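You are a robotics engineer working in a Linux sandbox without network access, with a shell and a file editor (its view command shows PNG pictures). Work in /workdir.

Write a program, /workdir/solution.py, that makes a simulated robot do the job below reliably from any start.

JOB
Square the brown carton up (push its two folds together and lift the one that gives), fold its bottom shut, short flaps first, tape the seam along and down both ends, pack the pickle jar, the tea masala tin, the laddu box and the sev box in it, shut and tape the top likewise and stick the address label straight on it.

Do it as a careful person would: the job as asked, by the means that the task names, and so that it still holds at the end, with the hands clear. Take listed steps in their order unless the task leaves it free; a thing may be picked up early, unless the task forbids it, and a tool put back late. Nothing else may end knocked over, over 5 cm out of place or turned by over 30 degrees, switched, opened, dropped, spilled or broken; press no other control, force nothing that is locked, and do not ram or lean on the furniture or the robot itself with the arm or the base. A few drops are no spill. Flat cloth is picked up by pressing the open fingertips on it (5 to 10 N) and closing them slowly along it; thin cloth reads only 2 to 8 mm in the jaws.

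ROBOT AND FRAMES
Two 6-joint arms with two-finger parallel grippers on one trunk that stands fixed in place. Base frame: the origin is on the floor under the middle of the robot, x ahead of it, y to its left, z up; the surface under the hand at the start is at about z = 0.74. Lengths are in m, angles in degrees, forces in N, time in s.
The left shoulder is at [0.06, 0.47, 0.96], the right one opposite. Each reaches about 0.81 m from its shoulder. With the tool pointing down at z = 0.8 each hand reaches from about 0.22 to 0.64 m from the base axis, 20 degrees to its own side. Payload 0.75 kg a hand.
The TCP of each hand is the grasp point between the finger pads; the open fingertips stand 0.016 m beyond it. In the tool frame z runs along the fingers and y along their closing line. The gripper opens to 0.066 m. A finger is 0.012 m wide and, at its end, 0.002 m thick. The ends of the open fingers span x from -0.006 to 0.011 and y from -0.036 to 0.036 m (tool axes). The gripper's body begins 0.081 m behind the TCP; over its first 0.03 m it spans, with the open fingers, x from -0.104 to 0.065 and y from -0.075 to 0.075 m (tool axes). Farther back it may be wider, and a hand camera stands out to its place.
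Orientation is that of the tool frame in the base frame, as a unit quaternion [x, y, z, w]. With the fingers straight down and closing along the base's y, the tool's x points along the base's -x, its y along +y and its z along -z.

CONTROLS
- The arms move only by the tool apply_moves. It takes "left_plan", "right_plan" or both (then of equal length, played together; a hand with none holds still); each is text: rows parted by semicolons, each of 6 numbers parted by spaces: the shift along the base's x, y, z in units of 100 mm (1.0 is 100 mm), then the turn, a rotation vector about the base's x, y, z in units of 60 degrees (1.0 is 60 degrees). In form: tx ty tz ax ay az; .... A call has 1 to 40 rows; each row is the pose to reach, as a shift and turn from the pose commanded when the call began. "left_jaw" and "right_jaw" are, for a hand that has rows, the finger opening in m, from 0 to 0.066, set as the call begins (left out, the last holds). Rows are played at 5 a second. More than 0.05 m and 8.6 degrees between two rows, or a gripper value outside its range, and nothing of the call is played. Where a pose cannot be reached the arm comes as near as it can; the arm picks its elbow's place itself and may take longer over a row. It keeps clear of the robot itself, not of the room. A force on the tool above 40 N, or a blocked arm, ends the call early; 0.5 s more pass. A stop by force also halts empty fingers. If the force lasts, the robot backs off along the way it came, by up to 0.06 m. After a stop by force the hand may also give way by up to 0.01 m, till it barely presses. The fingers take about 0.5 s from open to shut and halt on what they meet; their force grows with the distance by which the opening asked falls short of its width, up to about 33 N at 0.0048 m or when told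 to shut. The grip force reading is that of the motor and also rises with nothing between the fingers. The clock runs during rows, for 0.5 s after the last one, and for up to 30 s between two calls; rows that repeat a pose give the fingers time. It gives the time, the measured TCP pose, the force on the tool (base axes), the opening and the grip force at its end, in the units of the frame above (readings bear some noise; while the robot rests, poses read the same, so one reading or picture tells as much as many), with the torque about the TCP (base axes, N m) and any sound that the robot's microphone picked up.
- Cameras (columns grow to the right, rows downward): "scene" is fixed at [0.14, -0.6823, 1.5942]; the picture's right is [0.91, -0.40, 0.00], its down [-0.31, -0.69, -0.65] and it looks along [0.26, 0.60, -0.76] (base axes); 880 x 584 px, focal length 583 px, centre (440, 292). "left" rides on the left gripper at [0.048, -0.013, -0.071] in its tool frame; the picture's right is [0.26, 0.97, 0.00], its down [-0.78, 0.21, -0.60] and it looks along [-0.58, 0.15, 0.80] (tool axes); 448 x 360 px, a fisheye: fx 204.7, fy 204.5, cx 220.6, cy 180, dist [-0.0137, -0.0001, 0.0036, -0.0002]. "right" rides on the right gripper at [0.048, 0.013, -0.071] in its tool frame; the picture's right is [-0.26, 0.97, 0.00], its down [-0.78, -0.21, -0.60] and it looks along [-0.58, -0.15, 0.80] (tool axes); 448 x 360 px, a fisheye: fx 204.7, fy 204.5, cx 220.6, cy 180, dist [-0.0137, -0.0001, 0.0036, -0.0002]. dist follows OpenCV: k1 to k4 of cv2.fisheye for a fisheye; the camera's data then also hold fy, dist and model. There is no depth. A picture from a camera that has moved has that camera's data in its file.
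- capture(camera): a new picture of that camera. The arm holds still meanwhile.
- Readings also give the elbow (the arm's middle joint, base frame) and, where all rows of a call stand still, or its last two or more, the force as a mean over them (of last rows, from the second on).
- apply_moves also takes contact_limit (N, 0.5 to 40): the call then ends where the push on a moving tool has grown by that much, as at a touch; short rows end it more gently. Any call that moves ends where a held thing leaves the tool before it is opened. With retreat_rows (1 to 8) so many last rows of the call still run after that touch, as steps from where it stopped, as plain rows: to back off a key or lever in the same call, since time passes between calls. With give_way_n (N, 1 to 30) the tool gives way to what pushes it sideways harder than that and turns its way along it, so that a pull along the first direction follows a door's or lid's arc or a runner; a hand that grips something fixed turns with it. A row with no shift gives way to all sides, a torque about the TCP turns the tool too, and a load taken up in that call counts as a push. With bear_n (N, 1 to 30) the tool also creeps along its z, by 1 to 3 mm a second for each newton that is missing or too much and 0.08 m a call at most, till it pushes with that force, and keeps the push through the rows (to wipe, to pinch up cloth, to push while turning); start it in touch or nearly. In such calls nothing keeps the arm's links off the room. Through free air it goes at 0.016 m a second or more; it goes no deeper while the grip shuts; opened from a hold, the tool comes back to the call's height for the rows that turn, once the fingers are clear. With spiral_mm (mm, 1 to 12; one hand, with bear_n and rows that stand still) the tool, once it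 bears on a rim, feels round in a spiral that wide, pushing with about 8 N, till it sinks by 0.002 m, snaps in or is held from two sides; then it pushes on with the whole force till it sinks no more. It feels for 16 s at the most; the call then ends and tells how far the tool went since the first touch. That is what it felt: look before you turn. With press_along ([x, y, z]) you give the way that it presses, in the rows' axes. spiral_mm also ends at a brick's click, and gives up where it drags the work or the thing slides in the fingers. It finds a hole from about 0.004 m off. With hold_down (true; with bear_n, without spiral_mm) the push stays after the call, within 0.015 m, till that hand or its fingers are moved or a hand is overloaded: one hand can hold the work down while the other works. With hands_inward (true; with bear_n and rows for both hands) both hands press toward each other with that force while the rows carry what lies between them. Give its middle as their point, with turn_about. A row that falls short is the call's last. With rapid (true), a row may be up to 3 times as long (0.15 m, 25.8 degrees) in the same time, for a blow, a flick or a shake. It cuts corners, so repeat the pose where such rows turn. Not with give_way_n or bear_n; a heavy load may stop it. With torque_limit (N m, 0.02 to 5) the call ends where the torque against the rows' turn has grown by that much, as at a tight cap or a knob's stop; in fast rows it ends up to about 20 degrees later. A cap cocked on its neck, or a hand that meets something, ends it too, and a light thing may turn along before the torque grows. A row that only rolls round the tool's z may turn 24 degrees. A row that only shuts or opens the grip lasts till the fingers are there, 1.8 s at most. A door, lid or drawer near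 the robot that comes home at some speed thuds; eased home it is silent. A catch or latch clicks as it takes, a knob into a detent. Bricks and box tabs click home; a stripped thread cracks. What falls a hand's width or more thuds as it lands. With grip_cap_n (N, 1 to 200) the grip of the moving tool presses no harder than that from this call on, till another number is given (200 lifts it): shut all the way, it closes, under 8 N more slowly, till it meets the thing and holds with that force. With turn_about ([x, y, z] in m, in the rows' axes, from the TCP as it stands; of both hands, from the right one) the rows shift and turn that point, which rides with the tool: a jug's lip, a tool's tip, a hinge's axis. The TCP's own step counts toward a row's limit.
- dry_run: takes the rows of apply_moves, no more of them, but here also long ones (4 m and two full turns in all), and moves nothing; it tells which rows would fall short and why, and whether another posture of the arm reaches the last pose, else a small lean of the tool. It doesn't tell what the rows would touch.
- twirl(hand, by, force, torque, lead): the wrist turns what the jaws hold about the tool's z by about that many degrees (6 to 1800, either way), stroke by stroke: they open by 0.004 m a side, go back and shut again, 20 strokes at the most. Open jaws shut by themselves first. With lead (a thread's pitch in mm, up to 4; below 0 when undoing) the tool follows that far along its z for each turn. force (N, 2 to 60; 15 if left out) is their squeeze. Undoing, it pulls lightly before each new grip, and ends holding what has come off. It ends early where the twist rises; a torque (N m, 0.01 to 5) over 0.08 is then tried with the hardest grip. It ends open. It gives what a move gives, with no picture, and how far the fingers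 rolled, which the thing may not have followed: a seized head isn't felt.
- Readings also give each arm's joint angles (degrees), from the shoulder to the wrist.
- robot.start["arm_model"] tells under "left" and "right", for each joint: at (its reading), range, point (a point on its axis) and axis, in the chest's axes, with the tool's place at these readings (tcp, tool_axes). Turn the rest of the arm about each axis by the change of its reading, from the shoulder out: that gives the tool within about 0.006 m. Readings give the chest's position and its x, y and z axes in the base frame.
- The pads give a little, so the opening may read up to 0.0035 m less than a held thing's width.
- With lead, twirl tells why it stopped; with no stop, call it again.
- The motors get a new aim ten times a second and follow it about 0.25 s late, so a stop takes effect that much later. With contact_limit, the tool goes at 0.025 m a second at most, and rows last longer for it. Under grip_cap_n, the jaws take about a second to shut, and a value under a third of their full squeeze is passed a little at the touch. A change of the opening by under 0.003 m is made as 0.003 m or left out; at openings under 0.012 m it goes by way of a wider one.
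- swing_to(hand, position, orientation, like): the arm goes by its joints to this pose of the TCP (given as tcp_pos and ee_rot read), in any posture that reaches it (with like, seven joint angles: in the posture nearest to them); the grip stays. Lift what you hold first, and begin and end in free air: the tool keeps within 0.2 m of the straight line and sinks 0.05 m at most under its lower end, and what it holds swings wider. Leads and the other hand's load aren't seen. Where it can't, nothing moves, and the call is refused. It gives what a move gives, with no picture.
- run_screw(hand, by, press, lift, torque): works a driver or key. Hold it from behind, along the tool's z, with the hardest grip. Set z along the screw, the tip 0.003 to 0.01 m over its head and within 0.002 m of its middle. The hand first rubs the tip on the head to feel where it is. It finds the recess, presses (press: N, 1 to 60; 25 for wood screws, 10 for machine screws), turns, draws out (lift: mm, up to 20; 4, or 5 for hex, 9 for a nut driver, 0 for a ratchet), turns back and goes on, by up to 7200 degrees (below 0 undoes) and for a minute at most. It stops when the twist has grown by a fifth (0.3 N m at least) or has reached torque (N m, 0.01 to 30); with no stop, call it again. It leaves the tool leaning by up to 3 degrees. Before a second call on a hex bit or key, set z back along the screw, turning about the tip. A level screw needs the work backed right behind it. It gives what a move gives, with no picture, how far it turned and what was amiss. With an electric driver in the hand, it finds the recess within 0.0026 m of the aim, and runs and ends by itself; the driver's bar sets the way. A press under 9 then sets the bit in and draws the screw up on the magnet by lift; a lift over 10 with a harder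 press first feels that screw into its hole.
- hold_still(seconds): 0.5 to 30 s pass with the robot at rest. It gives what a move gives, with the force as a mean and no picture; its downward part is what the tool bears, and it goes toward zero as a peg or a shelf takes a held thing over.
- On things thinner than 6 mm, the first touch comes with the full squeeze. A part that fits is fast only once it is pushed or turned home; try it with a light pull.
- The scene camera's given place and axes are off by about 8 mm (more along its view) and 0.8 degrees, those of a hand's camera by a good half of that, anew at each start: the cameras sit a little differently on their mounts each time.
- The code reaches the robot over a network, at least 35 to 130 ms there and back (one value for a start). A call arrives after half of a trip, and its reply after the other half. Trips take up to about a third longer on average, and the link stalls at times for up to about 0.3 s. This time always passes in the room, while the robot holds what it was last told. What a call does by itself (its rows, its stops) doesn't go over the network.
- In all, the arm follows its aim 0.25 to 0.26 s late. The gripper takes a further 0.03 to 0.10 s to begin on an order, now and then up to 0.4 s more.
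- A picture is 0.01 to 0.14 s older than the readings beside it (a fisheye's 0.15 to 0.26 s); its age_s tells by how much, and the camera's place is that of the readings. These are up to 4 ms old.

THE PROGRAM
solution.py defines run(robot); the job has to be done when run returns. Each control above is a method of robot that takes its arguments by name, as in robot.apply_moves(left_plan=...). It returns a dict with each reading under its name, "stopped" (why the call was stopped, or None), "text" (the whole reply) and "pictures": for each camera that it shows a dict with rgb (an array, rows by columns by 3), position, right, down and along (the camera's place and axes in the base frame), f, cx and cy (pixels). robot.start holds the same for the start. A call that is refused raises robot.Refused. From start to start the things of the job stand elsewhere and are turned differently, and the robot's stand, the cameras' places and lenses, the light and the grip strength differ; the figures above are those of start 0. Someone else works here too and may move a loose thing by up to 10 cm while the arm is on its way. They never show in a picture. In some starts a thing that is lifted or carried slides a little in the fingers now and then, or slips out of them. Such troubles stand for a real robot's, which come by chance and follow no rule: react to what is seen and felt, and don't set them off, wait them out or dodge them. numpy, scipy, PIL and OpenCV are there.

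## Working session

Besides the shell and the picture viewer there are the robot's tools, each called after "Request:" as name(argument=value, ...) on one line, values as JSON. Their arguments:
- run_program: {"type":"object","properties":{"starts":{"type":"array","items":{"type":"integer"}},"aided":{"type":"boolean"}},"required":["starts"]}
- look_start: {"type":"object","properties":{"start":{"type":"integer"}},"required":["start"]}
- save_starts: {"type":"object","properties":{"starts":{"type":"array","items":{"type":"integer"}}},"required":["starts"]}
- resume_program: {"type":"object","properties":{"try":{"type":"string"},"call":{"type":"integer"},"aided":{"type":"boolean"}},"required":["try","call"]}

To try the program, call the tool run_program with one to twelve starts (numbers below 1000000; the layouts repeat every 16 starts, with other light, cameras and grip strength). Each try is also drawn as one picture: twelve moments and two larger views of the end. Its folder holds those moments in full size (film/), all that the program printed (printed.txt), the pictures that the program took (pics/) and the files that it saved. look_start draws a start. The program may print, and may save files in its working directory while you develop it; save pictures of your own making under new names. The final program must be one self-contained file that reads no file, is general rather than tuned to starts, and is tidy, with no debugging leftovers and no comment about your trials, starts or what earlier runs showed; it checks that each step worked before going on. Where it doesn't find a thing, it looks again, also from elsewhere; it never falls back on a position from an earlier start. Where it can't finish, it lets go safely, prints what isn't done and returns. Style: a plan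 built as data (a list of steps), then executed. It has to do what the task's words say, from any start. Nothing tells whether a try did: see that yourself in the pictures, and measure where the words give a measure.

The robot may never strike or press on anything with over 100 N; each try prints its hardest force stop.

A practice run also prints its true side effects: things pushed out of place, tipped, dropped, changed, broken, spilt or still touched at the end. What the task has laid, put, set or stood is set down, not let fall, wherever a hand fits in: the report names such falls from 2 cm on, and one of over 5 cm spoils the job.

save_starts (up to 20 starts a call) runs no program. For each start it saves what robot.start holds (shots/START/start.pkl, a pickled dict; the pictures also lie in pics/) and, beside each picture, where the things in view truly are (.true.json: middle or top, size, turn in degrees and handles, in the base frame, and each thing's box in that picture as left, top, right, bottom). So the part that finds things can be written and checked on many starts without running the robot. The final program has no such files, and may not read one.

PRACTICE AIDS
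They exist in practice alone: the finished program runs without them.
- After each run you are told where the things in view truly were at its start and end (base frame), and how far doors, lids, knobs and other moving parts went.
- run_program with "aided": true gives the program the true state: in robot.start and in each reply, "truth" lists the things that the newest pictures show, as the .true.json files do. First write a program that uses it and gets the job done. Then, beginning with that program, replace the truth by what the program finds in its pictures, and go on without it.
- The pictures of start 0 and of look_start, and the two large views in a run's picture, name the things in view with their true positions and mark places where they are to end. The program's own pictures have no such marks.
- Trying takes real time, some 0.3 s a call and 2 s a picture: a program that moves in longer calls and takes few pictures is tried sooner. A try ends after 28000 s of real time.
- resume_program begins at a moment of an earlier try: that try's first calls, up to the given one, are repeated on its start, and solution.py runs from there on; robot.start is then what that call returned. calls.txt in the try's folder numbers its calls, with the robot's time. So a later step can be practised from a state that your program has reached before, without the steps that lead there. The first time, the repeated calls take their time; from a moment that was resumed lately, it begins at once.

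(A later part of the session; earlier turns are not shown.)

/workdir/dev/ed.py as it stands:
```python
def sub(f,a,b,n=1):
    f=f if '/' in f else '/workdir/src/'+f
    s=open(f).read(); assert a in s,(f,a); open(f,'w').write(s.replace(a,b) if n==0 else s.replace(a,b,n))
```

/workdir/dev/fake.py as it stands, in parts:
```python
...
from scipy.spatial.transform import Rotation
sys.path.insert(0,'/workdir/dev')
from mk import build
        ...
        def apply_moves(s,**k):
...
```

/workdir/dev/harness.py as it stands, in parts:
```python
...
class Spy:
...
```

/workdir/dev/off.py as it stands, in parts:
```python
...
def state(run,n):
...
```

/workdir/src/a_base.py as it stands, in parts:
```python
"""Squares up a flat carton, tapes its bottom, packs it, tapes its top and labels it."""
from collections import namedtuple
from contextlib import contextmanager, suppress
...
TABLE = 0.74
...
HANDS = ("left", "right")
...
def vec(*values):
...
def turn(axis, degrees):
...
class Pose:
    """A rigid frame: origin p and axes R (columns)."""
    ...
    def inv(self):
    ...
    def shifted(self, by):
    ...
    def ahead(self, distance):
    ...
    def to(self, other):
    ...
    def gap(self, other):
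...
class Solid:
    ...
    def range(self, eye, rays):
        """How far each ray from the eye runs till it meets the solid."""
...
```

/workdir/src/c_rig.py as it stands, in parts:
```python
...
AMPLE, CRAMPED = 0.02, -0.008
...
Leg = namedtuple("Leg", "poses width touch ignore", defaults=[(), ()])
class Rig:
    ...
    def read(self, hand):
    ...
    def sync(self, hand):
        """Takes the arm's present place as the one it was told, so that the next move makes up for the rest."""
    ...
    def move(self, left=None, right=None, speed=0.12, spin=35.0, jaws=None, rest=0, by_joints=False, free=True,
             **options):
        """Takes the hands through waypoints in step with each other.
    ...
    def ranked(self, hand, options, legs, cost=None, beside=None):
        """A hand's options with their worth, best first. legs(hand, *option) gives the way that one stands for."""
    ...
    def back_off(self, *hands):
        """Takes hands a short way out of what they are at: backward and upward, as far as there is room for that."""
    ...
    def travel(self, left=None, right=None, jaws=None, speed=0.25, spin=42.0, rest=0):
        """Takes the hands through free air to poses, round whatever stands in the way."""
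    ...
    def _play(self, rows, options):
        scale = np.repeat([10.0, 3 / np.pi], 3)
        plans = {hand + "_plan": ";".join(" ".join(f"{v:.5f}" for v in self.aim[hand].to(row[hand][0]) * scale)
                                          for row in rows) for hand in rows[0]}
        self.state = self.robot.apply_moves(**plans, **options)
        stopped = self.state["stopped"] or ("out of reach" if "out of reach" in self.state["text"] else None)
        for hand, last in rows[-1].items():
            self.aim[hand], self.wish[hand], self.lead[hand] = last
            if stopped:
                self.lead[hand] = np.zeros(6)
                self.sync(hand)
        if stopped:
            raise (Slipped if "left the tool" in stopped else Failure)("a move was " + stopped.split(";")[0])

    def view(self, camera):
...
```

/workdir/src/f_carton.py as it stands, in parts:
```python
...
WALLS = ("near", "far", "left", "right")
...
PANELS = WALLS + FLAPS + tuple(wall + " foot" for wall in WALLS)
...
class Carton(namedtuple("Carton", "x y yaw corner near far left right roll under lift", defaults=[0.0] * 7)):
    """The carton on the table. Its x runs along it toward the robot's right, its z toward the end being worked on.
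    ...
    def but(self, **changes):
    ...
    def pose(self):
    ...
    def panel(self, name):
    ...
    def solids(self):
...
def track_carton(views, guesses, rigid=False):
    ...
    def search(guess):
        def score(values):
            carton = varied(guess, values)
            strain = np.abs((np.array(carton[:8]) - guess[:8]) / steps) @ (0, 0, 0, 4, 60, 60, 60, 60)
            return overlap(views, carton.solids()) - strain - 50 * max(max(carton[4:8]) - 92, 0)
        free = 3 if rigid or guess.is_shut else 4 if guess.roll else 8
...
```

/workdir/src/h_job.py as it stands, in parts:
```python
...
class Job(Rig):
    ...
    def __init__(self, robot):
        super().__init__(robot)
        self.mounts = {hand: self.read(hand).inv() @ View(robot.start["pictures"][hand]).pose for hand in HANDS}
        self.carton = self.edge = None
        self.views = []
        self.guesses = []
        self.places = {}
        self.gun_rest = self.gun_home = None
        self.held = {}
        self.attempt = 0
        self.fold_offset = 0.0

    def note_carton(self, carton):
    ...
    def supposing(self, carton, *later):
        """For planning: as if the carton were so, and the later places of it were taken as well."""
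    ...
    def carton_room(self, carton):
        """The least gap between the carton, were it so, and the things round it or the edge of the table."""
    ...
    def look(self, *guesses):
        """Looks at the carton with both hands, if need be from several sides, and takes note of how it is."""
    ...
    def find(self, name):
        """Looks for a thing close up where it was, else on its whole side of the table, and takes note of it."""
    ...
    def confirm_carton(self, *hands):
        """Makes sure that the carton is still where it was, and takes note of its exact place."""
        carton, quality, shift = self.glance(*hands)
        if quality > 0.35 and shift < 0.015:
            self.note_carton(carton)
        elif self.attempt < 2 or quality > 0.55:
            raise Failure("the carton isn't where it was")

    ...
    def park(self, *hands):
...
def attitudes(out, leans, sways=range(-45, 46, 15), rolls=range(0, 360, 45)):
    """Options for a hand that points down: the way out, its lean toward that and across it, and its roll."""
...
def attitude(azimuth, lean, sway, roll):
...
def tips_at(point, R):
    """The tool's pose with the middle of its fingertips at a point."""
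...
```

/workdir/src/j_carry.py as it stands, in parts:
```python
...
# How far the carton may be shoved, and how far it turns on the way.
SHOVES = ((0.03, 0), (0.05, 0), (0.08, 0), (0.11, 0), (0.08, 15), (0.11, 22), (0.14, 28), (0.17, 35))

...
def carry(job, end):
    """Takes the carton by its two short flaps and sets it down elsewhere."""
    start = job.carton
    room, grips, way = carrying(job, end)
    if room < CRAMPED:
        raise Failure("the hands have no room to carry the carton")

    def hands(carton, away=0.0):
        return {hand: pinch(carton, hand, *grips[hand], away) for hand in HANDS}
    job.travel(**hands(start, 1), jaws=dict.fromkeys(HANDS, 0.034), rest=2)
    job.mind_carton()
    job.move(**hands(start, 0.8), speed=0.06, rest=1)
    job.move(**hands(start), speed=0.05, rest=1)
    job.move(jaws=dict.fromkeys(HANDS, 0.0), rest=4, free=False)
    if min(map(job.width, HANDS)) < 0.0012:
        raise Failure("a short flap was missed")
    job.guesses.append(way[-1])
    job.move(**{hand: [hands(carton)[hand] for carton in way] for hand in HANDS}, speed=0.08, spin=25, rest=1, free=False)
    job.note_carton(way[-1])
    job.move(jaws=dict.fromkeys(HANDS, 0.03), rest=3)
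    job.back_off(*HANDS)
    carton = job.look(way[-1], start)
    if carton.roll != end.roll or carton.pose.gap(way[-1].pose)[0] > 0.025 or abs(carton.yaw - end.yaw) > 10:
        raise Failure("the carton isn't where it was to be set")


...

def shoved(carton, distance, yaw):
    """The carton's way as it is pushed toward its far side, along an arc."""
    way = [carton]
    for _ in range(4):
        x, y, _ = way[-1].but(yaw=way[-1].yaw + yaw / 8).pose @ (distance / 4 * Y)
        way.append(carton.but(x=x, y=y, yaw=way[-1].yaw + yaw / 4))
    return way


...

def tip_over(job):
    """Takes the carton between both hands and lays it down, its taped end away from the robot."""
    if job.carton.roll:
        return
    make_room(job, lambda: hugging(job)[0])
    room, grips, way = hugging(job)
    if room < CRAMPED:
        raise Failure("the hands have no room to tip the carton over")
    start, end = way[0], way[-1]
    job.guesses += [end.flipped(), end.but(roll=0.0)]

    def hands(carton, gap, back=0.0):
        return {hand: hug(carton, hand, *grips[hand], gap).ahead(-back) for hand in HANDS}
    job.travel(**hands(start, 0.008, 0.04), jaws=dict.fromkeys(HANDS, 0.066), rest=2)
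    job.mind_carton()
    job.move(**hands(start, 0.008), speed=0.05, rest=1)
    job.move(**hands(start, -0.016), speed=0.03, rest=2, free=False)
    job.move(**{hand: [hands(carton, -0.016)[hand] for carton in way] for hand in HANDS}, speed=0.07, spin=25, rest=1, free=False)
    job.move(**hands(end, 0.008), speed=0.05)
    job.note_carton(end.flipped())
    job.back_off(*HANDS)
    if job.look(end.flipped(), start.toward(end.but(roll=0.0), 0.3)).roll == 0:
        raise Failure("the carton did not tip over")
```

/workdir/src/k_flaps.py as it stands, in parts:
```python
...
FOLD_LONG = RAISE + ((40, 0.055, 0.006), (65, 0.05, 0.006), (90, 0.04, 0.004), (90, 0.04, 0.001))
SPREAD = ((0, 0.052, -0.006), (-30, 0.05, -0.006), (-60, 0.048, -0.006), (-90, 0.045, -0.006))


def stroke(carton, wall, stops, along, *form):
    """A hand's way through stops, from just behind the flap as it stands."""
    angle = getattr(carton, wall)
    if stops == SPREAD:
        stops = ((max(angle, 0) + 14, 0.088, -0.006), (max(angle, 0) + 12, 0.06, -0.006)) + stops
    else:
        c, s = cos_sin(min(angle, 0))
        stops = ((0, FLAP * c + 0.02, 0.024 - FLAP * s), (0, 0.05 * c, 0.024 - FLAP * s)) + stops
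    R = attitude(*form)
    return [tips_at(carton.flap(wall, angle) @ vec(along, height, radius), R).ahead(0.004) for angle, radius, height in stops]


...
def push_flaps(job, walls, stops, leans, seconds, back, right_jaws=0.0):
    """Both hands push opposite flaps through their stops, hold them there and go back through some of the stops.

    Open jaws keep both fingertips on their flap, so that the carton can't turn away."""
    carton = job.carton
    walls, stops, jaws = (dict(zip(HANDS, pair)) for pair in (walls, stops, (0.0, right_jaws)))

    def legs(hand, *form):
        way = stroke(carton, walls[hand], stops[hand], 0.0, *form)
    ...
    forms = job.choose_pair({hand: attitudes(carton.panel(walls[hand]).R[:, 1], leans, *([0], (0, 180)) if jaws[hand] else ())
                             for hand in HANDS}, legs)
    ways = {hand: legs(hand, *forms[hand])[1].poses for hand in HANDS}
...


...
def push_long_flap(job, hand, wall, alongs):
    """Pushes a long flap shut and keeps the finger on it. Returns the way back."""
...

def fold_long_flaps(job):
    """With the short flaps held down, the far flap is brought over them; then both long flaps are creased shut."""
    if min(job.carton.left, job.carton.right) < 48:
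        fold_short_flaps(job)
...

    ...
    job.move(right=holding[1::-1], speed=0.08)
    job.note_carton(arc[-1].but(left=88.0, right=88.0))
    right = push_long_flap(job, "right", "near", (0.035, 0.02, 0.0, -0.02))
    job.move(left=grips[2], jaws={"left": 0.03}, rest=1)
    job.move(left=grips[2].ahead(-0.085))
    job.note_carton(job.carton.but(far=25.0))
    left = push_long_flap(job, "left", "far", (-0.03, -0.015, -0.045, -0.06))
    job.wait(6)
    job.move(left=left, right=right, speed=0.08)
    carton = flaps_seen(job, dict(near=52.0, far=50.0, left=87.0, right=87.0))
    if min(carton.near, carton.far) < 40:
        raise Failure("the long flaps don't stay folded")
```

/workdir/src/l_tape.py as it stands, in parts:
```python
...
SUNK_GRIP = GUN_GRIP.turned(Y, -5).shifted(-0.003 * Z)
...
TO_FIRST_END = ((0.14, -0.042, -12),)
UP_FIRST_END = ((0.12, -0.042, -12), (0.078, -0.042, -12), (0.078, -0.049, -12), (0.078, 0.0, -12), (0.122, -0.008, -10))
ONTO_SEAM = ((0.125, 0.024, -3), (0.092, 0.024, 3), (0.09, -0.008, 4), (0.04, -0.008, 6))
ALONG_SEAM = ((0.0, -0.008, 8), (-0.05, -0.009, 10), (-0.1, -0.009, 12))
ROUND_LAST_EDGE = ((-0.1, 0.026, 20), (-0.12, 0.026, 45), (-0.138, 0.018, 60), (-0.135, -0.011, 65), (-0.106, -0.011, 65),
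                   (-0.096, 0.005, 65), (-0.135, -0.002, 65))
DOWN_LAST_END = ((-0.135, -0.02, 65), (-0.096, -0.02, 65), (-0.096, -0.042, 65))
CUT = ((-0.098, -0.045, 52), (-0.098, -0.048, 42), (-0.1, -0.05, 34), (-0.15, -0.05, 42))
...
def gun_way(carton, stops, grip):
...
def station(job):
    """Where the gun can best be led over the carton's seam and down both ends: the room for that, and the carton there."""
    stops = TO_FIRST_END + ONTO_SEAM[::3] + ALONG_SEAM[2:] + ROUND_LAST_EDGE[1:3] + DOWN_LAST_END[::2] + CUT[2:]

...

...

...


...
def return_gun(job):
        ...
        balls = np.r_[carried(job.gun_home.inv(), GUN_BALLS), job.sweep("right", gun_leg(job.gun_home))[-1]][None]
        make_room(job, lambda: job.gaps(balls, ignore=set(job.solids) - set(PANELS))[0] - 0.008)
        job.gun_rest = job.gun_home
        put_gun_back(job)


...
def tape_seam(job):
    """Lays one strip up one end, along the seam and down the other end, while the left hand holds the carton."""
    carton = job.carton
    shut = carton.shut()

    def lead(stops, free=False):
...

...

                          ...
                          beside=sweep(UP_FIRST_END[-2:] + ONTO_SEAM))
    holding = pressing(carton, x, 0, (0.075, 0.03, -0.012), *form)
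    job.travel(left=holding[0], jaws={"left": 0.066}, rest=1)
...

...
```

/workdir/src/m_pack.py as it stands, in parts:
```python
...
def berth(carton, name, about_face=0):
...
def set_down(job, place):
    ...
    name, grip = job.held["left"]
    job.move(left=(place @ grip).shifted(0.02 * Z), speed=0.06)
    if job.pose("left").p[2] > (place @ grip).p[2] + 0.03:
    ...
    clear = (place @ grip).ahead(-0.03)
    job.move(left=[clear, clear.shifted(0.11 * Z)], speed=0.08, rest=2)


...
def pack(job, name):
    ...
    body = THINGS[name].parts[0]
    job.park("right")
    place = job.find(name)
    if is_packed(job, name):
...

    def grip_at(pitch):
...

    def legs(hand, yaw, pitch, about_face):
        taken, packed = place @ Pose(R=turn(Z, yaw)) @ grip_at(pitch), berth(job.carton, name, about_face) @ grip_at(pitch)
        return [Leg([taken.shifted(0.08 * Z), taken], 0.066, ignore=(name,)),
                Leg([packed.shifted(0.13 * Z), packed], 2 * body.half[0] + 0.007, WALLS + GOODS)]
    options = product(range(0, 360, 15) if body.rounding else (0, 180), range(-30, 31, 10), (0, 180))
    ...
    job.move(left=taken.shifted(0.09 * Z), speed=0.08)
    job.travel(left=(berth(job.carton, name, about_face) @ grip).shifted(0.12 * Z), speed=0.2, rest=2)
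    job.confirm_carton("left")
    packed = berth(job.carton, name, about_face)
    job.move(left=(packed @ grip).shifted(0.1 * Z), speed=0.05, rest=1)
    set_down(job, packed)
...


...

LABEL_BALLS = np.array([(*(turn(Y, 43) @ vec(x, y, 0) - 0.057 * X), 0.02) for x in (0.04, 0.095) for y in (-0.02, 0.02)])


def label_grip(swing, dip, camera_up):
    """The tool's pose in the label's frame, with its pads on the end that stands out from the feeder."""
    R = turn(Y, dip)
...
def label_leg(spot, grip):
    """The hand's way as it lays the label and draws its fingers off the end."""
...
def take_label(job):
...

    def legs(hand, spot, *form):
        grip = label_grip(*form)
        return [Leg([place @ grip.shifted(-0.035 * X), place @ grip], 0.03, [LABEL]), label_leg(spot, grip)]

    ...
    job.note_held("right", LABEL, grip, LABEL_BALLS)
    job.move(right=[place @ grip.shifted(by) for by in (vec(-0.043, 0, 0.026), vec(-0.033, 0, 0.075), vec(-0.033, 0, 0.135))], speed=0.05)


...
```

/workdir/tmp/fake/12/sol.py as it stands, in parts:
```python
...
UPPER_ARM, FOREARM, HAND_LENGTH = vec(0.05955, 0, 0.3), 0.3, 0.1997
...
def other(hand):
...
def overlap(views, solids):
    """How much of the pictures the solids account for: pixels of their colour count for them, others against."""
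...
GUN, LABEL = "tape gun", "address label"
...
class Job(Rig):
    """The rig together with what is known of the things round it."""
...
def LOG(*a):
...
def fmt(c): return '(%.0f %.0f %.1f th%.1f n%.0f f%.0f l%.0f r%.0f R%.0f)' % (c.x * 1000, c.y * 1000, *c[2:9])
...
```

```bash
cd /workdir/dev; cat > /tmp/e.py <<'E'
import sys; sys.path.insert(0,'/workdir/dev')
from ed import sub
sub('a_base.py','''from collections import namedtuple''','''import re
from collections import namedtuple''')
sub('c_rig.py','''        scale = np.repeat([10.0, 3 / np.pi], 3)
        plans = {hand + "_plan": ";".join(" ".join(f"{v:.5f}" for v in self.aim[hand].to(row[hand][0]) * scale)
                                          for row in rows) for hand in rows[0]}
        self.state = self.robot.apply_moves(**plans, **options)
        stopped = self.state["stopped"] or ("out of reach" if "out of reach" in self.state["text"] else None)
        for hand, last in rows[-1].items():
            self.aim[hand], self.wish[hand], self.lead[hand] = last
            if stopped:
                self.lead[hand] = np.zeros(6)
                self.sync(hand)
        if stopped:
            raise (Slipped if "left the tool" in stopped else Failure)("a move was " + stopped.split(";")[0])
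''','''        """Plays rows, and goes on after those that fall only a little short."""
        scale, shortfall = np.repeat([10.0, 3 / np.pi], 3), 0.0
        while rows:
            plans = {hand + "_plan": ";".join(" ".join(f"{v:.5f}" for v in self.aim[hand].to(row[hand][0]) * scale)
                                              for row in rows) for hand in rows[0]}
            self.state = self.robot.apply_moves(**plans, **options)
            short = re.search(r"out of reach.*?row (\\d+).*?short by ([\\d.]+) m", self.state["text"])
            LOG('   short', self.robot.n, len(rows), short[0][46:]) if short else None
            played, shortfall = (int(short[1]), shortfall + float(short[2])) if short else (len(rows), shortfall)
            stopped = self.state["stopped"] or ("out of reach" if shortfall > 0.025 else None)
            for hand, last in rows[played - 1].items():
                self.aim[hand], self.wish[hand], self.lead[hand] = last
                if stopped:
                    self.lead[hand] = np.zeros(6)
                    self.sync(hand)
            if stopped:
                raise (Slipped if "left the tool" in stopped else Failure)("a move was " + stopped.split(";")[0])
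            rows = rows[played:]
''')
sub('f_carton.py','''            return overlap(views, carton.solids()) - strain - 50 * max(max(carton[4:8]) - 92, 0)''',
'''            strain += 50 * max(max(carton[4:8]) - 92, 0) + 1e6 * max(np.hypot(carton.x - guess.x, carton.y - guess.y) - 0.15, 0)
            return overlap(views, carton.solids()) - strain''')
sub('h_job.py','''        if quality > 0.35 and shift < 0.015:
            self.note_carton(carton)''','''        if quality > 0.3 and shift < 0.015:
            self.note_carton(carton if quality > 0.45 else self.carton)''')
sub('h_job.py','self.carton = self.edge = None','self.carton = self.post = self.edge = None')
# packing along the berth
sub('m_pack.py','''    job.move(left=(place @ grip).shifted(0.02 * Z), speed=0.06)''','''    job.move(left=place.ahead(0.02) @ grip, speed=0.06)''')
sub('m_pack.py','''clear.shifted(0.11 * Z)]''','''clear.shifted(0.11 * place.R[:, 2])]''')
sub('m_pack.py','''        taken, packed = place @ Pose(R=turn(Z, yaw)) @ grip_at(pitch), berth(job.carton, name, about_face) @ grip_at(pitch)
        return [Leg([taken.shifted(0.08 * Z), taken], 0.066, ignore=(name,)),
                Leg([packed.shifted(0.13 * Z), packed], 2 * body.half[0] + 0.007, WALLS + GOODS)]''',
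'''        taken, packed = place @ Pose(R=turn(Z, yaw)) @ grip_at(pitch), berth(job.carton, name, about_face)
        return [Leg([taken.shifted(0.08 * Z), taken], 0.066, ignore=(name,)),
                Leg([packed.ahead(height) @ grip_at(pitch) for height in (0.13, 0)], 2 * body.half[0] + 0.007, WALLS + GOODS)]''')
sub('m_pack.py','''(berth(job.carton, name, about_face) @ grip).shifted(0.12 * Z), speed''','''berth(job.carton, name, about_face).ahead(0.12) @ grip, speed''')
sub('m_pack.py','''left=(packed @ grip).shifted(0.1 * Z), speed''','''left=packed.ahead(0.1) @ grip, speed''')
sub('m_pack.py','''    job.park("right")
    place = job.find(name)''','''    keep_post(job)
    job.park("right")
    place = job.find(name)''')
sub('m_pack.py','''        return [Leg([place @ grip.shifted(-0.035 * X), place @ grip], 0.03, [LABEL]), label_leg(spot, grip)]''',
'''        return [Leg([place @ grip.shifted(by) for by in (PULL[0], -0.035 * X, 0 * X)], 0.03, [LABEL]), label_leg(spot, grip)]''')
sub('m_pack.py','''for by in (vec(-0.043, 0, 0.026), vec(-0.033, 0, 0.075), vec(-0.033, 0, 0.135))], speed''','''for by in PULL], speed''')
sub('m_pack.py','''for y in (-0.02, 0.02)])


def label_grip''','''for y in (-0.02, 0.02)])
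PULL = (vec(-0.043, 0, 0.026), vec(-0.033, 0, 0.075), vec(-0.033, 0, 0.135))


def label_grip''')
# taping
sub('l_tape.py','''ONTO_SEAM = ((0.125, 0.024, -3), (0.092, 0.024, 3), (0.09, -0.008, 4), (0.04, -0.008, 6))''',
'''ONTO_SEAM = ((0.128, 0.034, -3), (0.092, 0.034, 3), (0.092, -0.008, 4), (0.088, 0.03, 4), (0.066, 0.03, 5), (0.064, -0.008, 5),
             (0.04, -0.008, 6))''')
sub('l_tape.py','ONTO_SEAM[::3]','ONTO_SEAM[::6]')
sub('l_tape.py','(0.075, 0.03, -0.012), *form)','(0.075, 0.03, -0.014), *form)')
sub('l_tape.py','''    carton = job.carton
    shut = carton.shut()
''','''    keep_post(job)
    carton = job.carton
    shut = carton.shut()
''')
# shoving
sub('j_carry.py','''SHOVES = ((0.03, 0), (0.05, 0), (0.08, 0), (0.11, 0), (0.08, 15), (0.11, 22), (0.14, 28), (0.17, 35))''',
'''SHOVES = ([(distance, 0) for distance in (0.02, 0.035, 0.05, 0.065, 0.08, 0.11)]
          + [(distance, side * 200 * distance) for distance in (0.05, 0.08, 0.11, 0.14, 0.17) for side in (-1, 1)])''')
s=open('/workdir/src/j_carry.py').read()
a,b=s.index('def shoved('),s.index('def tip_over(')
s=s[:a]+'''def shoved(carton, wall, distance, yaw):
    """The carton's way as it is pushed away from one of its walls, along an arc."""
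    way = [carton]
    for _ in range(4):
        x, y, _ = way[-1].pose.p - distance / 4 * way[-1].but(yaw=way[-1].yaw + yaw / 8).panel(wall).R[:, 1]
        way.append(carton.but(x=x, y=y, yaw=way[-1].yaw + yaw / 4))
    return way


def shoving(job, wall, way):
    """The room, the hand and its legs for pushing the standing carton along a way with open jaws.

    They push on that wall, or, if the carton stands open on its bottom, on the inside of the opposite one."""
    start = way[0]
    out = start.panel(wall).R[:, 1]
    spots = [start.panel(wall) @ vec(0, 0.007, min(0.02, TABLE + 0.083 - start.pose.p[2]))]
    if start.under and max(start[4:8]) < 20:
        spots.append(start.panel(WALLS[WALLS.index(wall) ^ 1]) @ vec(0, -0.007, 0.032))

    def legs(hand, spot, *form):
        first = tips_at(spot, attitude(*form))
        return [Leg([first.shifted(0.02 * out)], 0.066),
                Leg([carton.pose @ start.pose.inv() @ first for carton in way], 0.066, ignore=PANELS + GOODS * bool(start.under))]
    options = [(spot, *form) for spot in spots for form in attitudes(out, (25, 35, 45), (-25, 0, 25), (0, 180))]
    best = [(*job.ranked(hand, options, legs, lambda spot, azimuth, lean, sway, roll: 2e-4 * abs(sway))[0], hand) for hand in HANDS]
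    room, option, hand = max(best, key=lambda choice: choice[0])
    return room, hand, legs(hand, *option)


def shove(job, way, hand, legs):
    job.park(other(hand))
    job.travel(**{hand: legs[0].poses[0]}, jaws={hand: 0.066}, rest=1)
    job.move(**{hand: legs[1].poses}, speed=0.05, spin=15, rest=1)
    job.note_carton(way[-1])
    job.back_off(hand)
    job.look(way[-1], way[2])


def make_room(job, room, walls=WALLS):
    """Shoves the carton about, if need be, till the room that is asked for is there."""
    def worth(way):
        with job.supposing(way[-1]):
            return min(room(), job.carton_room(way[-1]), 0.01) - 0.03 * way[0].pose.gap(way[-1].pose)[0]
    for _ in range(4):
        present = room()
        ways = [(wall, shoved(job.carton, wall, *shove)) for wall in walls for shove in SHOVES if present < 0.004]
        for gain, wall, way in sorted((present - worth(way), wall, way) for wall, way in ways)[:20]:
            slack, hand, legs = shoving(job, wall, way)
            if gain < 0 and slack > CRAMPED / 2:
                LOG('  shove', wall, hand, fmt(way[-1]), round(present, 4), round(gain, 4), round(slack, 4))
                shove(job, way, hand, legs)
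                break
        else:
            return


def keep_post(job):
    """Shoves the carton back to where it was last set down, if it has slid off."""
    make_room(job, lambda: 0.013 - np.dot(job.carton.pose.gap(job.post.pose), (1, 0.0015)) / 3)


'''+s[b:]
open('/workdir/src/j_carry.py','w').write(s)
sub('j_carry.py','''    carton = job.look(way[-1], start)
''','''    job.post, carton = way[-1], job.look(way[-1], start)
''')
sub('l_tape.py','''[0] - 0.008)
        job.gun_rest''','''[0] - 0.008, ["near"])
        job.gun_rest''')
# flaps
sub('k_flaps.py','''        stops = ((max(angle, 0) + 14, 0.088, -0.006), (max(angle, 0) + 12, 0.06, -0.006)) + stops
''','''        stops = ((max(angle, 0) + 14, 0.088, -0.006), (max(angle, 0) + 12, 0.06, -0.006)) + (SPREAD_FURTHER if angle < -15 else stops)
''')
sub('k_flaps.py','''(-90, 0.045, -0.006))
''','''(-90, 0.045, -0.006))
# A flap that gives more readily than the opposite one is pushed near its hinge, or the carton would slide away under it.
SPREAD_FURTHER = tuple((angle, radius - 0.022, height) for angle, radius, height in SPREAD)
''')
sub('k_flaps.py','''    carton = job.carton
    walls, stops, jaws =''','''    keep_post(job)
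    carton = job.carton
    walls, stops, jaws =''')
sub('k_flaps.py','''                             for hand in HANDS}, legs)''','''                             for hand in HANDS}, legs, lambda azimuth, lean, *_: 1e-4 * (30 - lean) * bool(right_jaws))''')
s=open('/workdir/src/k_flaps.py').read()
s=s.replace('''def fold_long_flaps(job):
    """With the short flaps held down, the far flap is brought over them; then both long flaps are creased shut."""
    if min''','''def cover_short_flaps(job):
    """With the short flaps held down, brings the far flap over them. Returns the way of the left hand, which still holds it."""
    if min''')
s=s.replace('''    job.note_carton(arc[-1].but(left=88.0, right=88.0))
    right = push_long_flap(job, "right", "near", (0.035, 0.02, 0.0, -0.02))
    job.move(left=grips[2], jaws={"left": 0.03}, rest=1)
    job.move(left=grips[2].ahead(-0.085))
    job.note_carton(job.carton.but(far=25.0))
''','''    job.note_carton(arc[-1].but(left=88.0, right=88.0))
    return grips


def fold_long_flaps(job):
    """Brings both long flaps over the short ones and creases them shut."""
    keep_post(job)
    grips = cover_short_flaps(job) if max(job.carton.near, job.carton.far) < 30 else None
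    right = push_long_flap(job, "right", "near", (0.035, 0.02, 0.0, -0.02))
    if grips:
        job.move(left=grips[2], jaws={"left": 0.03}, rest=1)
        job.move(left=grips[2].ahead(-0.085))
        job.note_carton(job.carton.but(far=25.0))
''')
open('/workdir/src/k_flaps.py','w').write(s)
E
python3 /tmp/e.py; python3 mk.py; cat allfake.sh summ.sh; sed -n 1,200p fake.py | head -90
```

```text
cd /workdir/dev
echo ${1:-0 1 2 3 4 5 6 7 8 9 10 11 12 13 14 15} | tr ' ' '\n' | OMP_NUM_THREADS=1 xargs -P2 -I{} python3 fake.py {}
for n in ${1:-0 1 2 3 4 5 6 7 8 9 10 11 12 13 14 15}; do echo "--- $n"; grep -B1 -A1 '!!' ../tmp/fake/$n/log.txt | grep -v " mv"| cut -c1-200; grep END ../tmp/fake/$n/log.txt; done
for n in ${1:-0 1 2 3 4 5 6 7 8 9 10 11 12 13 14 15}; do echo "--- $n"; python3 - $n <<'P'
import sys,re
step=''
for l in open(f'/workdir/tmp/fake/{sys.argv[1]}/log.txt'):
    if l.startswith('=='): step=l.split()[1]
    m=re.match(r'  choose (\w+) (?:left |right )?(-?[\d.e-]+)',l)
    if m and float(m[2])<0.004 and m[1] not in ('hugging','pack','vantage') and not (m[1]=='fold_long_flaps' and float(m[2])>-0.001): print(step,l[9:].rstrip()[:170])
    elif re.match(r'  (station|spare|shove|narrow)|!!|== END',l) or l.startswith('  draw') and float(l.split()[1])<0.005: print(step,l.rstrip()[:130])
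P
done
# fake.py LAYOUT [last]: runs the plan against an ideal kinematic robot, perception = expectation
import sys,os,pickle,numpy as np
from scipy.spatial.transform import Rotation
sys.path.insert(0,'/workdir/dev')
from mk import build
from lay2 import world
def fake(n,last=99):
    os.makedirs(f'/workdir/tmp/fake/{n}',exist_ok=True); os.chdir(f'/workdir/tmp/fake/{n}')
    T=world(n)
    if 'red tape gun' not in T: T['red tape gun']=dict(centre=[0.46,T['address label']['centre'][1]+0.17,0.769],yaw=-2)
    if 'address label' not in T: T['address label']=dict(centre=[0.39,T['red tape gun']['centre'][1]-0.17,0.815],yaw=-95)
    for k,t in T.items(): t['name']=k
    def before(job,index):
        g['JOB']=job
        if index==0:
            c,_=g['true_carton'](list(T.values()),g['Carton'](0,0,0,2)); job.note_carton(c)
            from util import start_view
            job.edge=g['find_table_edge']([start_view(n,'scene',g)]); g['LOG']('flat',g['fmt'](c),'edge',job.edge.p,g['heading'](job.edge.R[:,0])); job.park('left','right'); return True
        f.grip={'pack':0.045,'tape':0.022,'clea':0.022,'put ':0.022}.get(g['PLAN'][index][0][:4],0.0026)
        if index>last: return True
    g={'__name__':'sol','FAKE':dict(world=list(T.values()),before=before)}
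    src=build([]).replace('if not -0.0065 < slack < 0.011','if 0').replace('if force > 21','if 1').replace('folds.carton(88)','folds.carton(80)')
    open('sol.py','w').write(src); exec(compile(src,'sol.py','exec'),g)
    class Fake:
        class Refused(Exception): pass
        def __init__(s):
            s.start=pickle.load(open(f'/workdir/shots/{n}/start.pkl','rb')); s.pics=s.start['pictures']
            s.st={k:v for k,v in s.start.items() if k!='pictures'}; s.st['stopped']=None; s.st['text']=''; s.grip=0
        def apply_moves(s,**k):
            for h in ('left','right'):
                if h+'_jaw' in k: s.st[h+'_width']=k[h+'_jaw'] or (s.grip if h=='right' or s.grip!=0.022 else 0)
                if h+'_plan' not in k: continue
                rows=np.array([r.split() for r in k[h+'_plan'].split(';')],float)/np.repeat([10,3/np.pi],3)
                P=getattr(s,h,g['Pose'](s.st[h+'_tcp_pos'],Rotation.from_quat(s.st[h+'_ee_rot']).as_matrix()))
                Q=P.nudged(rows[-1]); setattr(s,h,Q); q=g['joints_for'](h,Q)[0]
                q=q-sys._getframe(2).f_locals['rows'][-1][h][2]; Q=g['chain'](h,q)[2]
                s.st[h+'_tcp_pos']=list(Q.p); s.st[h+'_ee_rot']=list(Rotation.from_matrix(Q.R).as_quat()); s.st[h+'_joint angles']=list(np.insert(q,2,0))
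            s.st['time_s']+=len(rows)/5+0.5
            return dict(s.st)
        def capture(s,camera): return dict(pictures={camera:s.pics[camera]})
        def hold_still(s,seconds): s.st['time_s']+=seconds; return dict(s.st)
    f=Fake(); g['run'](f); return g
if __name__=='__main__': fake(*map(int,sys.argv[1:]))
```

```bash
cd /workdir/dev; cat > /tmp/e.py <<'E'
import sys; sys.path.insert(0,'/workdir/dev')
from ed import sub
sub('k_flaps.py','lambda azimuth, lean, *_: 1e-4 * (30 - lean) * bool(right_jaws))','lambda azimuth, lean, *_: 1e-4 * (max(leans) - lean))')
sub('j_carry.py','lambda: 0.013 - np.dot','lambda: 0.015 - np.dot')
sub('j_carry.py','''        present = room()
        ways = [(wall, shoved(job.carton, wall, *shove)) for wall in walls for shove in SHOVES if present < 0.004]
        for gain, wall, way in sorted((present - worth(way), wall, way) for wall, way in ways)[:20]:
            slack, hand, legs = shoving(job, wall, way)
            if gain < 0 and slack > CRAMPED / 2:
                LOG('  shove', wall, hand, fmt(way[-1]), round(present, 4), round(gain, 4), round(slack, 4))
                shove(job, way, hand, legs)
                break
        else:
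            return
''','''        present = room()
        if present > 0.004:
            return
        ways = [(wall, shoved(job.carton, wall, *size)) for wall in walls for size in SHOVES]
        ranking = sorted(((worth(way), wall, way) for wall, way in ways), reverse=True)
        plans = ((way, *shoving(job, wall, way)) for value, wall, way in ranking if value > present)
        plan = next(((way, hand, legs) for way, slack, hand, legs in plans if slack > CRAMPED / 2), None)
        if plan is None:
            return
        LOG('  shove', plan[1], fmt(job.carton), fmt(plan[0][-1]), round(present, 4), round(worth(plan[0]), 4))
        shove(job, *plan)
''')
E
python3 /tmp/e.py; sed -n '/^def run/,$p' harness.py; sed -i "s/sys._getframe(2).f_locals\['rows'\]/sys._getframe(2).f_locals['rows']/" fake.py; cat > /tmp/probe.py <<'E'
def run(robot):
    job = Job(Spy(robot)); job.park("left")
    scale = np.repeat([10.0, 3 / np.pi], 3)
    base = Carton(0.36, -0.13, -35.0, *[90.0] * 5, 0.0, 0.0)
    job.travel(right=gun_way(base, TO_FIRST_END, SUNK_GRIP)[0].shifted(0.05 * Z), rest=2)
    stops = ONTO_SEAM[-1:] + ALONG_SEAM + ROUND_LAST_EDGE + DOWN_LAST_END + CUT
    for under in (0.0, 90.0):
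        for dx, dy, yaw in ((0, 0, 0), (-0.02, 0, 0), (0, 0.02, 0), (-0.02, 0.02, 0), (-0.04, 0, 0), (0, 0.04, 0), (0, 0, -8), (0, 0, 8), (-0.06, 0.06, 0)):
            c = base.but(x=base.x + dx, y=base.y + dy, yaw=base.yaw + yaw, under=under)
            way = gun_way(c, stops, SUNK_GRIP)
            plan = ";".join(" ".join(f"{v:.5f}" for v in job.aim["right"].to(p) * scale) for p in way)
            r = robot.dry_run(right_plan=plan)
            W = np.array([p.ahead(-HAND_LENGTH).p for p in way]); i = W[:, 0].argmin()
            LOG(under, dx, dy, yaw, i + 1, W[i].round(3), r["text"][:260].replace("\n", " | "))
E
python3 mk.py /tmp/probe.py
```

```text
def run(robot):
    robot = Spy(robot); first = 0; t0 = time.time()
    if 'call' in OPT:
        S = _live(pickle.load(open(f'/workdir/runs/{OPT["try"]}/state_{OPT["call"]}.pkl', 'rb')))
        job, first = S['job'], OPT.get('first', S['index']); job.robot, job.state = robot, robot.start
        for k, v in Job(robot if FAKE else type('R', (), dict(start={**robot.start, 'pictures': S.get('pictures') or pickle.load(open('/workdir/shots/0/start.pkl', 'rb'))['pictures']}))).__dict__.items(): job.__dict__.setdefault(k, v)
    else:
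        job = Job(robot)
    for index in range(first, OPT.get('last', len(PLAN) - 1) + 1):
        words, step, *arguments = PLAN[index]; robot.tag = words
        LOG(f'== {index} {words} [{robot.n}] sim {robot.last["time_s"]:.0f} real {time.time() - t0:.0f}')
        if FAKE and FAKE['before'](job, index): continue
        if not FAKE: pickle.dump(_plain(dict(job=job, index=index)), open(f'state_{robot.n}.pkl', 'wb'))

        def logged(job, *arguments):
            try: step(job, *arguments)
            except Exception as e:
                LOG(f'!! [{robot.n}] attempt {job.attempt}', repr(e), [(f.name, f.lineno) for f in traceback.extract_tb(e.__traceback__)[1:]])
                if OPT.get('once') or FAKE: raise SystemExit from e
                raise
        try: trouble = carry_out(job, logged, *arguments)
        except SystemExit as e:
            trouble = e
            if not isinstance(e.__cause__, (Failure, robot.Refused)): LOG(traceback.format_exc())
            if not FAKE: job.view('scene')
        if trouble is not None:
            LOG('STOPPED at', index, words)
            if not FAKE and not OPT.get('once'): give_up(job, trouble, index)
            return
    if not FAKE: pickle.dump(_plain(dict(job=job, index=index + 1)), open(f'state_{robot.n}.pkl', 'wb'))
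    LOG(f'== END [{robot.n}] sim {robot.last["time_s"]:.0f} real {time.time() - t0:.0f}')
    if 'after' in globals(): after(job)
```

Request:
run_program(starts=[2], aided=true)

```text
start 2: the program ran to its end; ended at 5 s after 20 calls; force stops 0; side effects: none; picture: runs/082_start2/film.png
truly, at the start (base frame, m): brown carton middle [0.393, 0.153, 0.742], turned -62.0 degrees; pickle jar middle [0.377, 0.381, 0.78], turned 110.0 degrees; brown carton inside top [0.356, 0.133, 0.813], turned -62.0 degrees; tea masala tin middle [0.356, 0.474, 0.779], turned 96.0 degrees; laddu box middle [0.477, 0.402, 0.764], turned 105.0 degrees; sev box middle [0.457, 0.496, 0.766], turned 105.0 degrees; address label middle [0.44, -0.348, 0.815], turned -90.0 degrees; brown carton front bottom flap middle [0.319, 0.113, 0.742], turned to 0.0 degrees (shut 90.0, open 0.0); brown carton back bottom flap middle [0.385, -0.01, 0.751], turned to 0.0 degrees (shut 90.0, open 0.0); brown carton left bottom flap middle [0.306, 0.146, 0.748], turned to 0.0 degrees (shut 90.0, open 0.0); brown carton right bottom flap middle [0.405, -0.039, 0.744], turned to -0.0 degrees (shut 90.0, open 0.0); brown carton back wall middle [0.459, 0.029, 0.751], turned to 178.0 degrees (shut 90.0, open 0.0); brown carton left wall middle [0.377, 0.184, 0.748], turned to 2.0 degrees (shut 90.0, open 0.0); brown carton right wall middle [0.476, -0.002, 0.744], turned to 2.0 degrees (shut 90.0, open 0.0); yellow tray middle [0.42, 0.439, 0.746], turned 102.0 degrees; brown carton front top flap middle [0.467, 0.192, 0.742], turned to 0.0 degrees (shut 90.0, open 0.0)
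truly, at the end (base frame, m): brown carton middle [0.393, 0.153, 0.742], turned -62.0 degrees; pickle jar middle [0.377, 0.381, 0.78], turned 110.0 degrees; brown carton inside top [0.356, 0.133, 0.813], turned -62.0 degrees; tea masala tin middle [0.356, 0.474, 0.779], turned 96.0 degrees; laddu box middle [0.477, 0.402, 0.764], turned 105.0 degrees; sev box middle [0.457, 0.496, 0.766], turned 105.0 degrees; address label middle [0.44, -0.348, 0.815], turned -90.0 degrees; yellow tray middle [0.42, 0.439, 0.746], turned 102.0 degrees; label feeder middle [0.466, -0.347, 0.777], turned -90.0 degrees; red tape gun middle [0.444, -0.177, 0.769], turned -6.0 degrees; brown carton left top flap middle [0.447, 0.221, 0.748], turned to 0.0 degrees (shut 90.0, open 0.0); brown carton left wall middle [0.377, 0.184, 0.748], turned to 2.0 degrees (shut 90.0, open 0.0); brown carton front top flap middle [0.467, 0.192, 0.742], turned to 0.0 degrees (shut 90.0, open 0.0); brown carton left bottom flap middle [0.306, 0.146, 0.748], turned to 0.0 degrees (shut 90.0, open 0.0); brown carton front bottom flap middle [0.319, 0.113, 0.742], turned to 0.0 degrees (shut 90.0, open 0.0); brown carton right bottom flap middle [0.405, -0.039, 0.744], turned to -0.0 degrees (shut 90.0, open 0.0)
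truly, parts that move: brown carton front bottom flap turns from 90 (shut) to 0 (open) degrees: 0 at the start, 0 to 0 on the way, 0 at the end; brown carton back bottom flap turns from 90 (shut) to 0 (open) degrees: 0 at the start, 0 to 0 on the way, 0 at the end; brown carton left bottom flap turns from 90 (shut) to 0 (open) degrees: 0 at the start, 0 to 0 on the way, 0 at the end; brown carton right bottom flap turns from 90 (shut) to 0 (open) degrees: -0 at the start, -0 to -0 on the way, -0 at the end; brown carton back wall turns from 90 (shut) to 0 (open) degrees: 178 at the start, 178 to 178 on the way, 178 at the end; brown carton left wall turns from 90 (shut) to 0 (open) degrees: 2 at the start, 2 to 2 on the way, 2 at the end; brown carton right wall turns from 90 (shut) to 0 (open) degrees: 2 at the start, 2 to 2 on the way, 2 at the end; brown carton front top flap turns from 90 (shut) to 0 (open) degrees: 0 at the start, 0 to 0 on the way, 0 at the end
```

```bash
cd /workdir; cat runs/082_start2/log.txt | cut -c1-330
```

```text
   mv 1 ('l', [0, -1, 0, 0, 0, 0], [4, -1, 1])
   mv 2 ('r', [3, -2, 3, 1, 2, 0], [6, 2, 2])
0.0 0 0 0 8 [-0.063  0.028  1.074] every row is in reach
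0.0 -0.02 0 0 8 [-0.083  0.028  1.074] every row is in reach
0.0 0 0.02 0 8 [-0.063  0.048  1.074] every row is in reach
0.0 -0.02 0.02 0 8 [-0.083  0.048  1.074] every row is in reach
0.0 -0.04 0 0 8 [-0.103  0.028  1.074] every row is in reach
0.0 0 0.04 0 8 [-0.063  0.068  1.074] every row is in reach
0.0 0 0 -8 8 [-0.037  0.086  1.074] every row is in reach
0.0 0 0 8 8 [-0.081 -0.032  1.074] every row is in reach
0.0 -0.06 0.06 0 8 [-0.123  0.088  1.074] every row is in reach
90.0 0 0 0 8 [-0.063  0.028  1.006] every row is in reach
90.0 -0.02 0 0 8 [-0.083  0.028  1.006] every row is in reach
90.0 0 0.02 0 8 [-0.063  0.048  1.006] every row is in reach
90.0 -0.02 0.02 0 8 [-0.083  0.048  1.006] every row is in reach
90.0 -0.04 0 0 8 [-0.103  0.028  1.006] every row is in reach
90.0 0 0.04 0 8 [-0.063  0.068  1.006] every row is in reach
90.0 0 0 -8 8 [-0.037  0.086  1.006] every row is in reach
90.0 0 0 8 8 [-0.081 -0.032  1.006] every row is in reach
90.0 -0.06 0.06 0 8 [-0.123  0.088  1.006] every row is in reach
```

```bash
cd /workdir/dev; cat > /tmp/e.py <<'E'
import sys; sys.path.insert(0,'/workdir/dev')
from ed import sub
sub('./harness.py',"job.__dict__.setdefault(k, v)\n","job.__dict__.setdefault(k, v)\n        job.post = job.post or job.carton\n")
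E
python3 /tmp/e.py; time bash allfake.sh "3 12 4 9"; bash summ.sh "3 12 4 9"; grep -h "choose pack\|push_flaps" ../tmp/fake/3/log.txt | cut -c1-150
```

```text
--- 3
== END [372] sim 713 real 115
--- 12
== END [427] sim 823 real 124
--- 4
== END [431] sim 847 real 129
--- 9
== END [384] sim 730 real 119
--- 3
4   station [  0.36  -0.13 -35.  ] 0.0129 rough 0.0129 lift 0.0129
5   station [  0.36  -0.13 -35.  ] 0.0129 rough 0.0129 lift 0.0129
7 cover_short_flaps 0.0008 [((0.0178), (-68, 1, -0.088, 0.022), ''), ((0.0008), (24, 15, 1, -0.01), '<4 L0@2 ball38 far flap>')]
9   shove right (360 -130 -35.0 th90.0 n90 f90 l90 r90 R0) (322 -98 -45.0 th90.0 n90 f90 l90 r90 R0) -0.1096 0.0085
20   station [  0.36  -0.13 -35.  ] 0.0129 rough 0.0129 lift 0.0129
21   station [  0.36  -0.13 -35.  ] 0.0129 rough 0.0129 lift 0.0129
23 cover_short_flaps -0.0005 [((0.0056), (-68, 1, -0.088, 0.022), ''), ((-0.0005), (24, 15, 1, -0.01), '<3 L0@2 ball20 near flap>')]
END == END [372] sim 713 real 115
--- 12
4   station [  0.36  -0.07 -32.  ] -0.0116 rough -0.0116 lift -0.0116
4   station [  0.36  -0.13 -35.  ] 0.0129 rough 0.0129 lift 0.0129
4   spare [ 0.54  -0.41   0.769] 30 0.0144 from [ 0.478 -0.177  0.769] top [[ 0.24 -0.62]] [[0.9 0. ]]
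5   station [  0.36  -0.13 -35.  ] 0.0129 rough 0.0129 lift 0.0129
7 cover_short_flaps 0.0008 [((0.0178), (-68, 1, -0.088, 0.022), ''), ((0.0008), (24, 15, 1, -0.01), '<4 L0@2 ball38 far flap>')]
9   shove right (360 -130 -35.0 th90.0 n90 f90 l90 r90 R0) (392 -92 -45.0 th90.0 n90 f90 l90 r90 R0) -0.1096 0.0085
20   station [  0.36  -0.13 -35.  ] 0.0129 rough 0.0129 lift 0.0129
21   station [  0.36  -0.13 -35.  ] 0.0129 rough 0.0129 lift 0.0129
23 cover_short_flaps -0.0005 [((0.0056), (-68, 1, -0.088, 0.022), ''), ((-0.0005), (24, 15, 1, -0.01), '<3 L0@2 ball20 near flap>')]
25   shove right (360 -130 -35.0 th90.0 n90 f90 l90 r90 R0) (410 -1 -7.0 th90.0 n90 f90 l90 r90 R0) -0.0347 0.0058
END == END [427] sim 823 real 124
--- 4
3 carrying -0.0158 [((-0.0158), (30, 1, 0.03, 0.016), '<-10 L0@1 ball38 trunk>'), ((-0.0072), (-30, -1, -0.015, 0.016), '<-2 L0@0 ball38 trunk>')]
3 carrying -0.0046 [((-0.0046), (50, 1, 0.015, 0.007), '<2 L0@1 ball3 far flap>'), ((0.0067), (-50, -1, 0.015, 0.016), '')]
4   station [  0.36  -0.09 -32.  ] -0.0025 rough -0.0025 lift -0.0025
4   station [  0.36  -0.13 -35.  ] 0.0129 rough 0.0129 lift 0.0129
4   spare [ 0.56  -0.46   0.769] 30 0.0144 from [ 0.441 -0.239  0.769] top [[ 0.22 -0.62]] [[0.9 0. ]]
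5   station [  0.36  -0.13 -35.  ] 0.0129 rough 0.0129 lift 0.0129
7 cover_short_flaps 0.0008 [((0.0178), (-68, 1, -0.088, 0.022), ''), ((0.0008), (24, 15, 1, -0.01), '<4 L0@2 ball38 far flap>')]
9   shove right (360 -130 -35.0 th90.0 n90 f90 l90 r90 R0) (322 -98 -45.0 th90.0 n90 f90 l90 r90 R0) -0.1096 0.0085
20   station [  0.36  -0.13 -35.  ] 0.0129 rough 0.0129 lift 0.0129
21   station [  0.36  -0.13 -35.  ] 0.0129 rough 0.0129 lift 0.0129
23 cover_short_flaps -0.0005 [((0.0056), (-68, 1, -0.088, 0.022), ''), ((-0.0005), (24, 15, 1, -0.01), '<3 L0@2 ball20 near flap>')]
25   shove right (360 -130 -35.0 th90.0 n90 f90 l90 r90 R0) (396 -59 -19.0 th90.0 n90 f90 l90 r90 R0) -0.0397 0.0076
END == END [431] sim 847 real 129
--- 9
3 carrying -0.0135 [((-0.0135), (30, 1, 0.03, 0.016), '<-8 L0@1 ball38 trunk>'), ((0.0085), (-30, -1, 0.015, 0.016), '')]
3 carrying -0.0047 [((-0.0047), (50, 1, 0.015, 0.007), '<2 L0@1 ball3 far flap>'), ((0.0151), (-30, -1, 0, 0.016), '')]
4   station [  0.36  -0.13 -35.  ] 0.0094 rough 0.0094 lift 0.0129
5   station [  0.36  -0.13 -35.  ] 0.0094 rough 0.0094 lift 0.0129
7 cover_short_flaps 0.0008 [((0.0178), (-68, 1, -0.088, 0.022), ''), ((0.0008), (24, 15, 1, -0.01), '<4 L0@2 ball38 far flap>')]
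9   shove right (360 -130 -35.0 th90.0 n90 f90 l90 r90 R0) (392 -92 -45.0 th90.0 n90 f90 l90 r90 R0) -0.1096 0.0085
20   station [  0.36  -0.13 -35.  ] 0.009 rough 0.009 lift 0.0129
21   station [  0.36  -0.13 -35.  ] 0.009 rough 0.009 lift 0.0129
23 cover_short_flaps -0.0005 [((0.0056), (-68, 1, -0.088, 0.022), ''), ((-0.0005), (24, 15, 1, -0.01), '<3 L0@2 ball20 near flap>')]
26 take_label right -0.0114 (<sol.Pose object at 0x7ff73630ddf0>, -75, 30, False) <1 L0@2 ball23 tape gun>
END == END [384] sim 730 real 119
  choose push_flaps 0.0103 [((0.0104), ((145.0), 25, 0, 135), ''), ((0.0103), ((-35.0), 25, 0, 45), '')]
  choose push_flaps 0.018 [((0.0191), ((90.0), 30, 0, 270), ''), ((0.018), ((-90.0), 30, 0, 180), '')]
  choose push_flaps 0.0169 [((0.0169), ((3.508354649267438e-15), 10, 45, 315), ''), ((0.0179), ((-180.0), 30, 0, 0), '')]
  choose pack left 0.0006 (0, 0, 180) <2 L1@1 ball11 left flap>
  choose pack left -0.0009 (0, 0, 180) <0 L1@1 ball11 left flap>
  choose pack left -0.0048 (0, -10, 180) <-1 L1@1 ball7 right flap>
  choose pack left 0.0013 (180, -10, 180) <5 L1@1 ball38 near flap>
  choose push_flaps 0.0159 [((0.0159), ((3.508354649267438e-15), -5, 45, 0), ''), ((0.0194), ((-180.0), 25, -15, 270), '')]
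  choose push_flaps 0.0193 [((0.0193), ((90.0), 25, 0, 225), ''), ((0.0193), ((-90.0), 25, 0, 90), '')]
  choose push_flaps 0.0076 [((0.0195), ((145.0), 25, 0, 135), ''), ((0.0076), ((-35.0), 25, 15, 90), '')]
real	4m5.213s
user	8m5.451s
sys	0m0.420s
```

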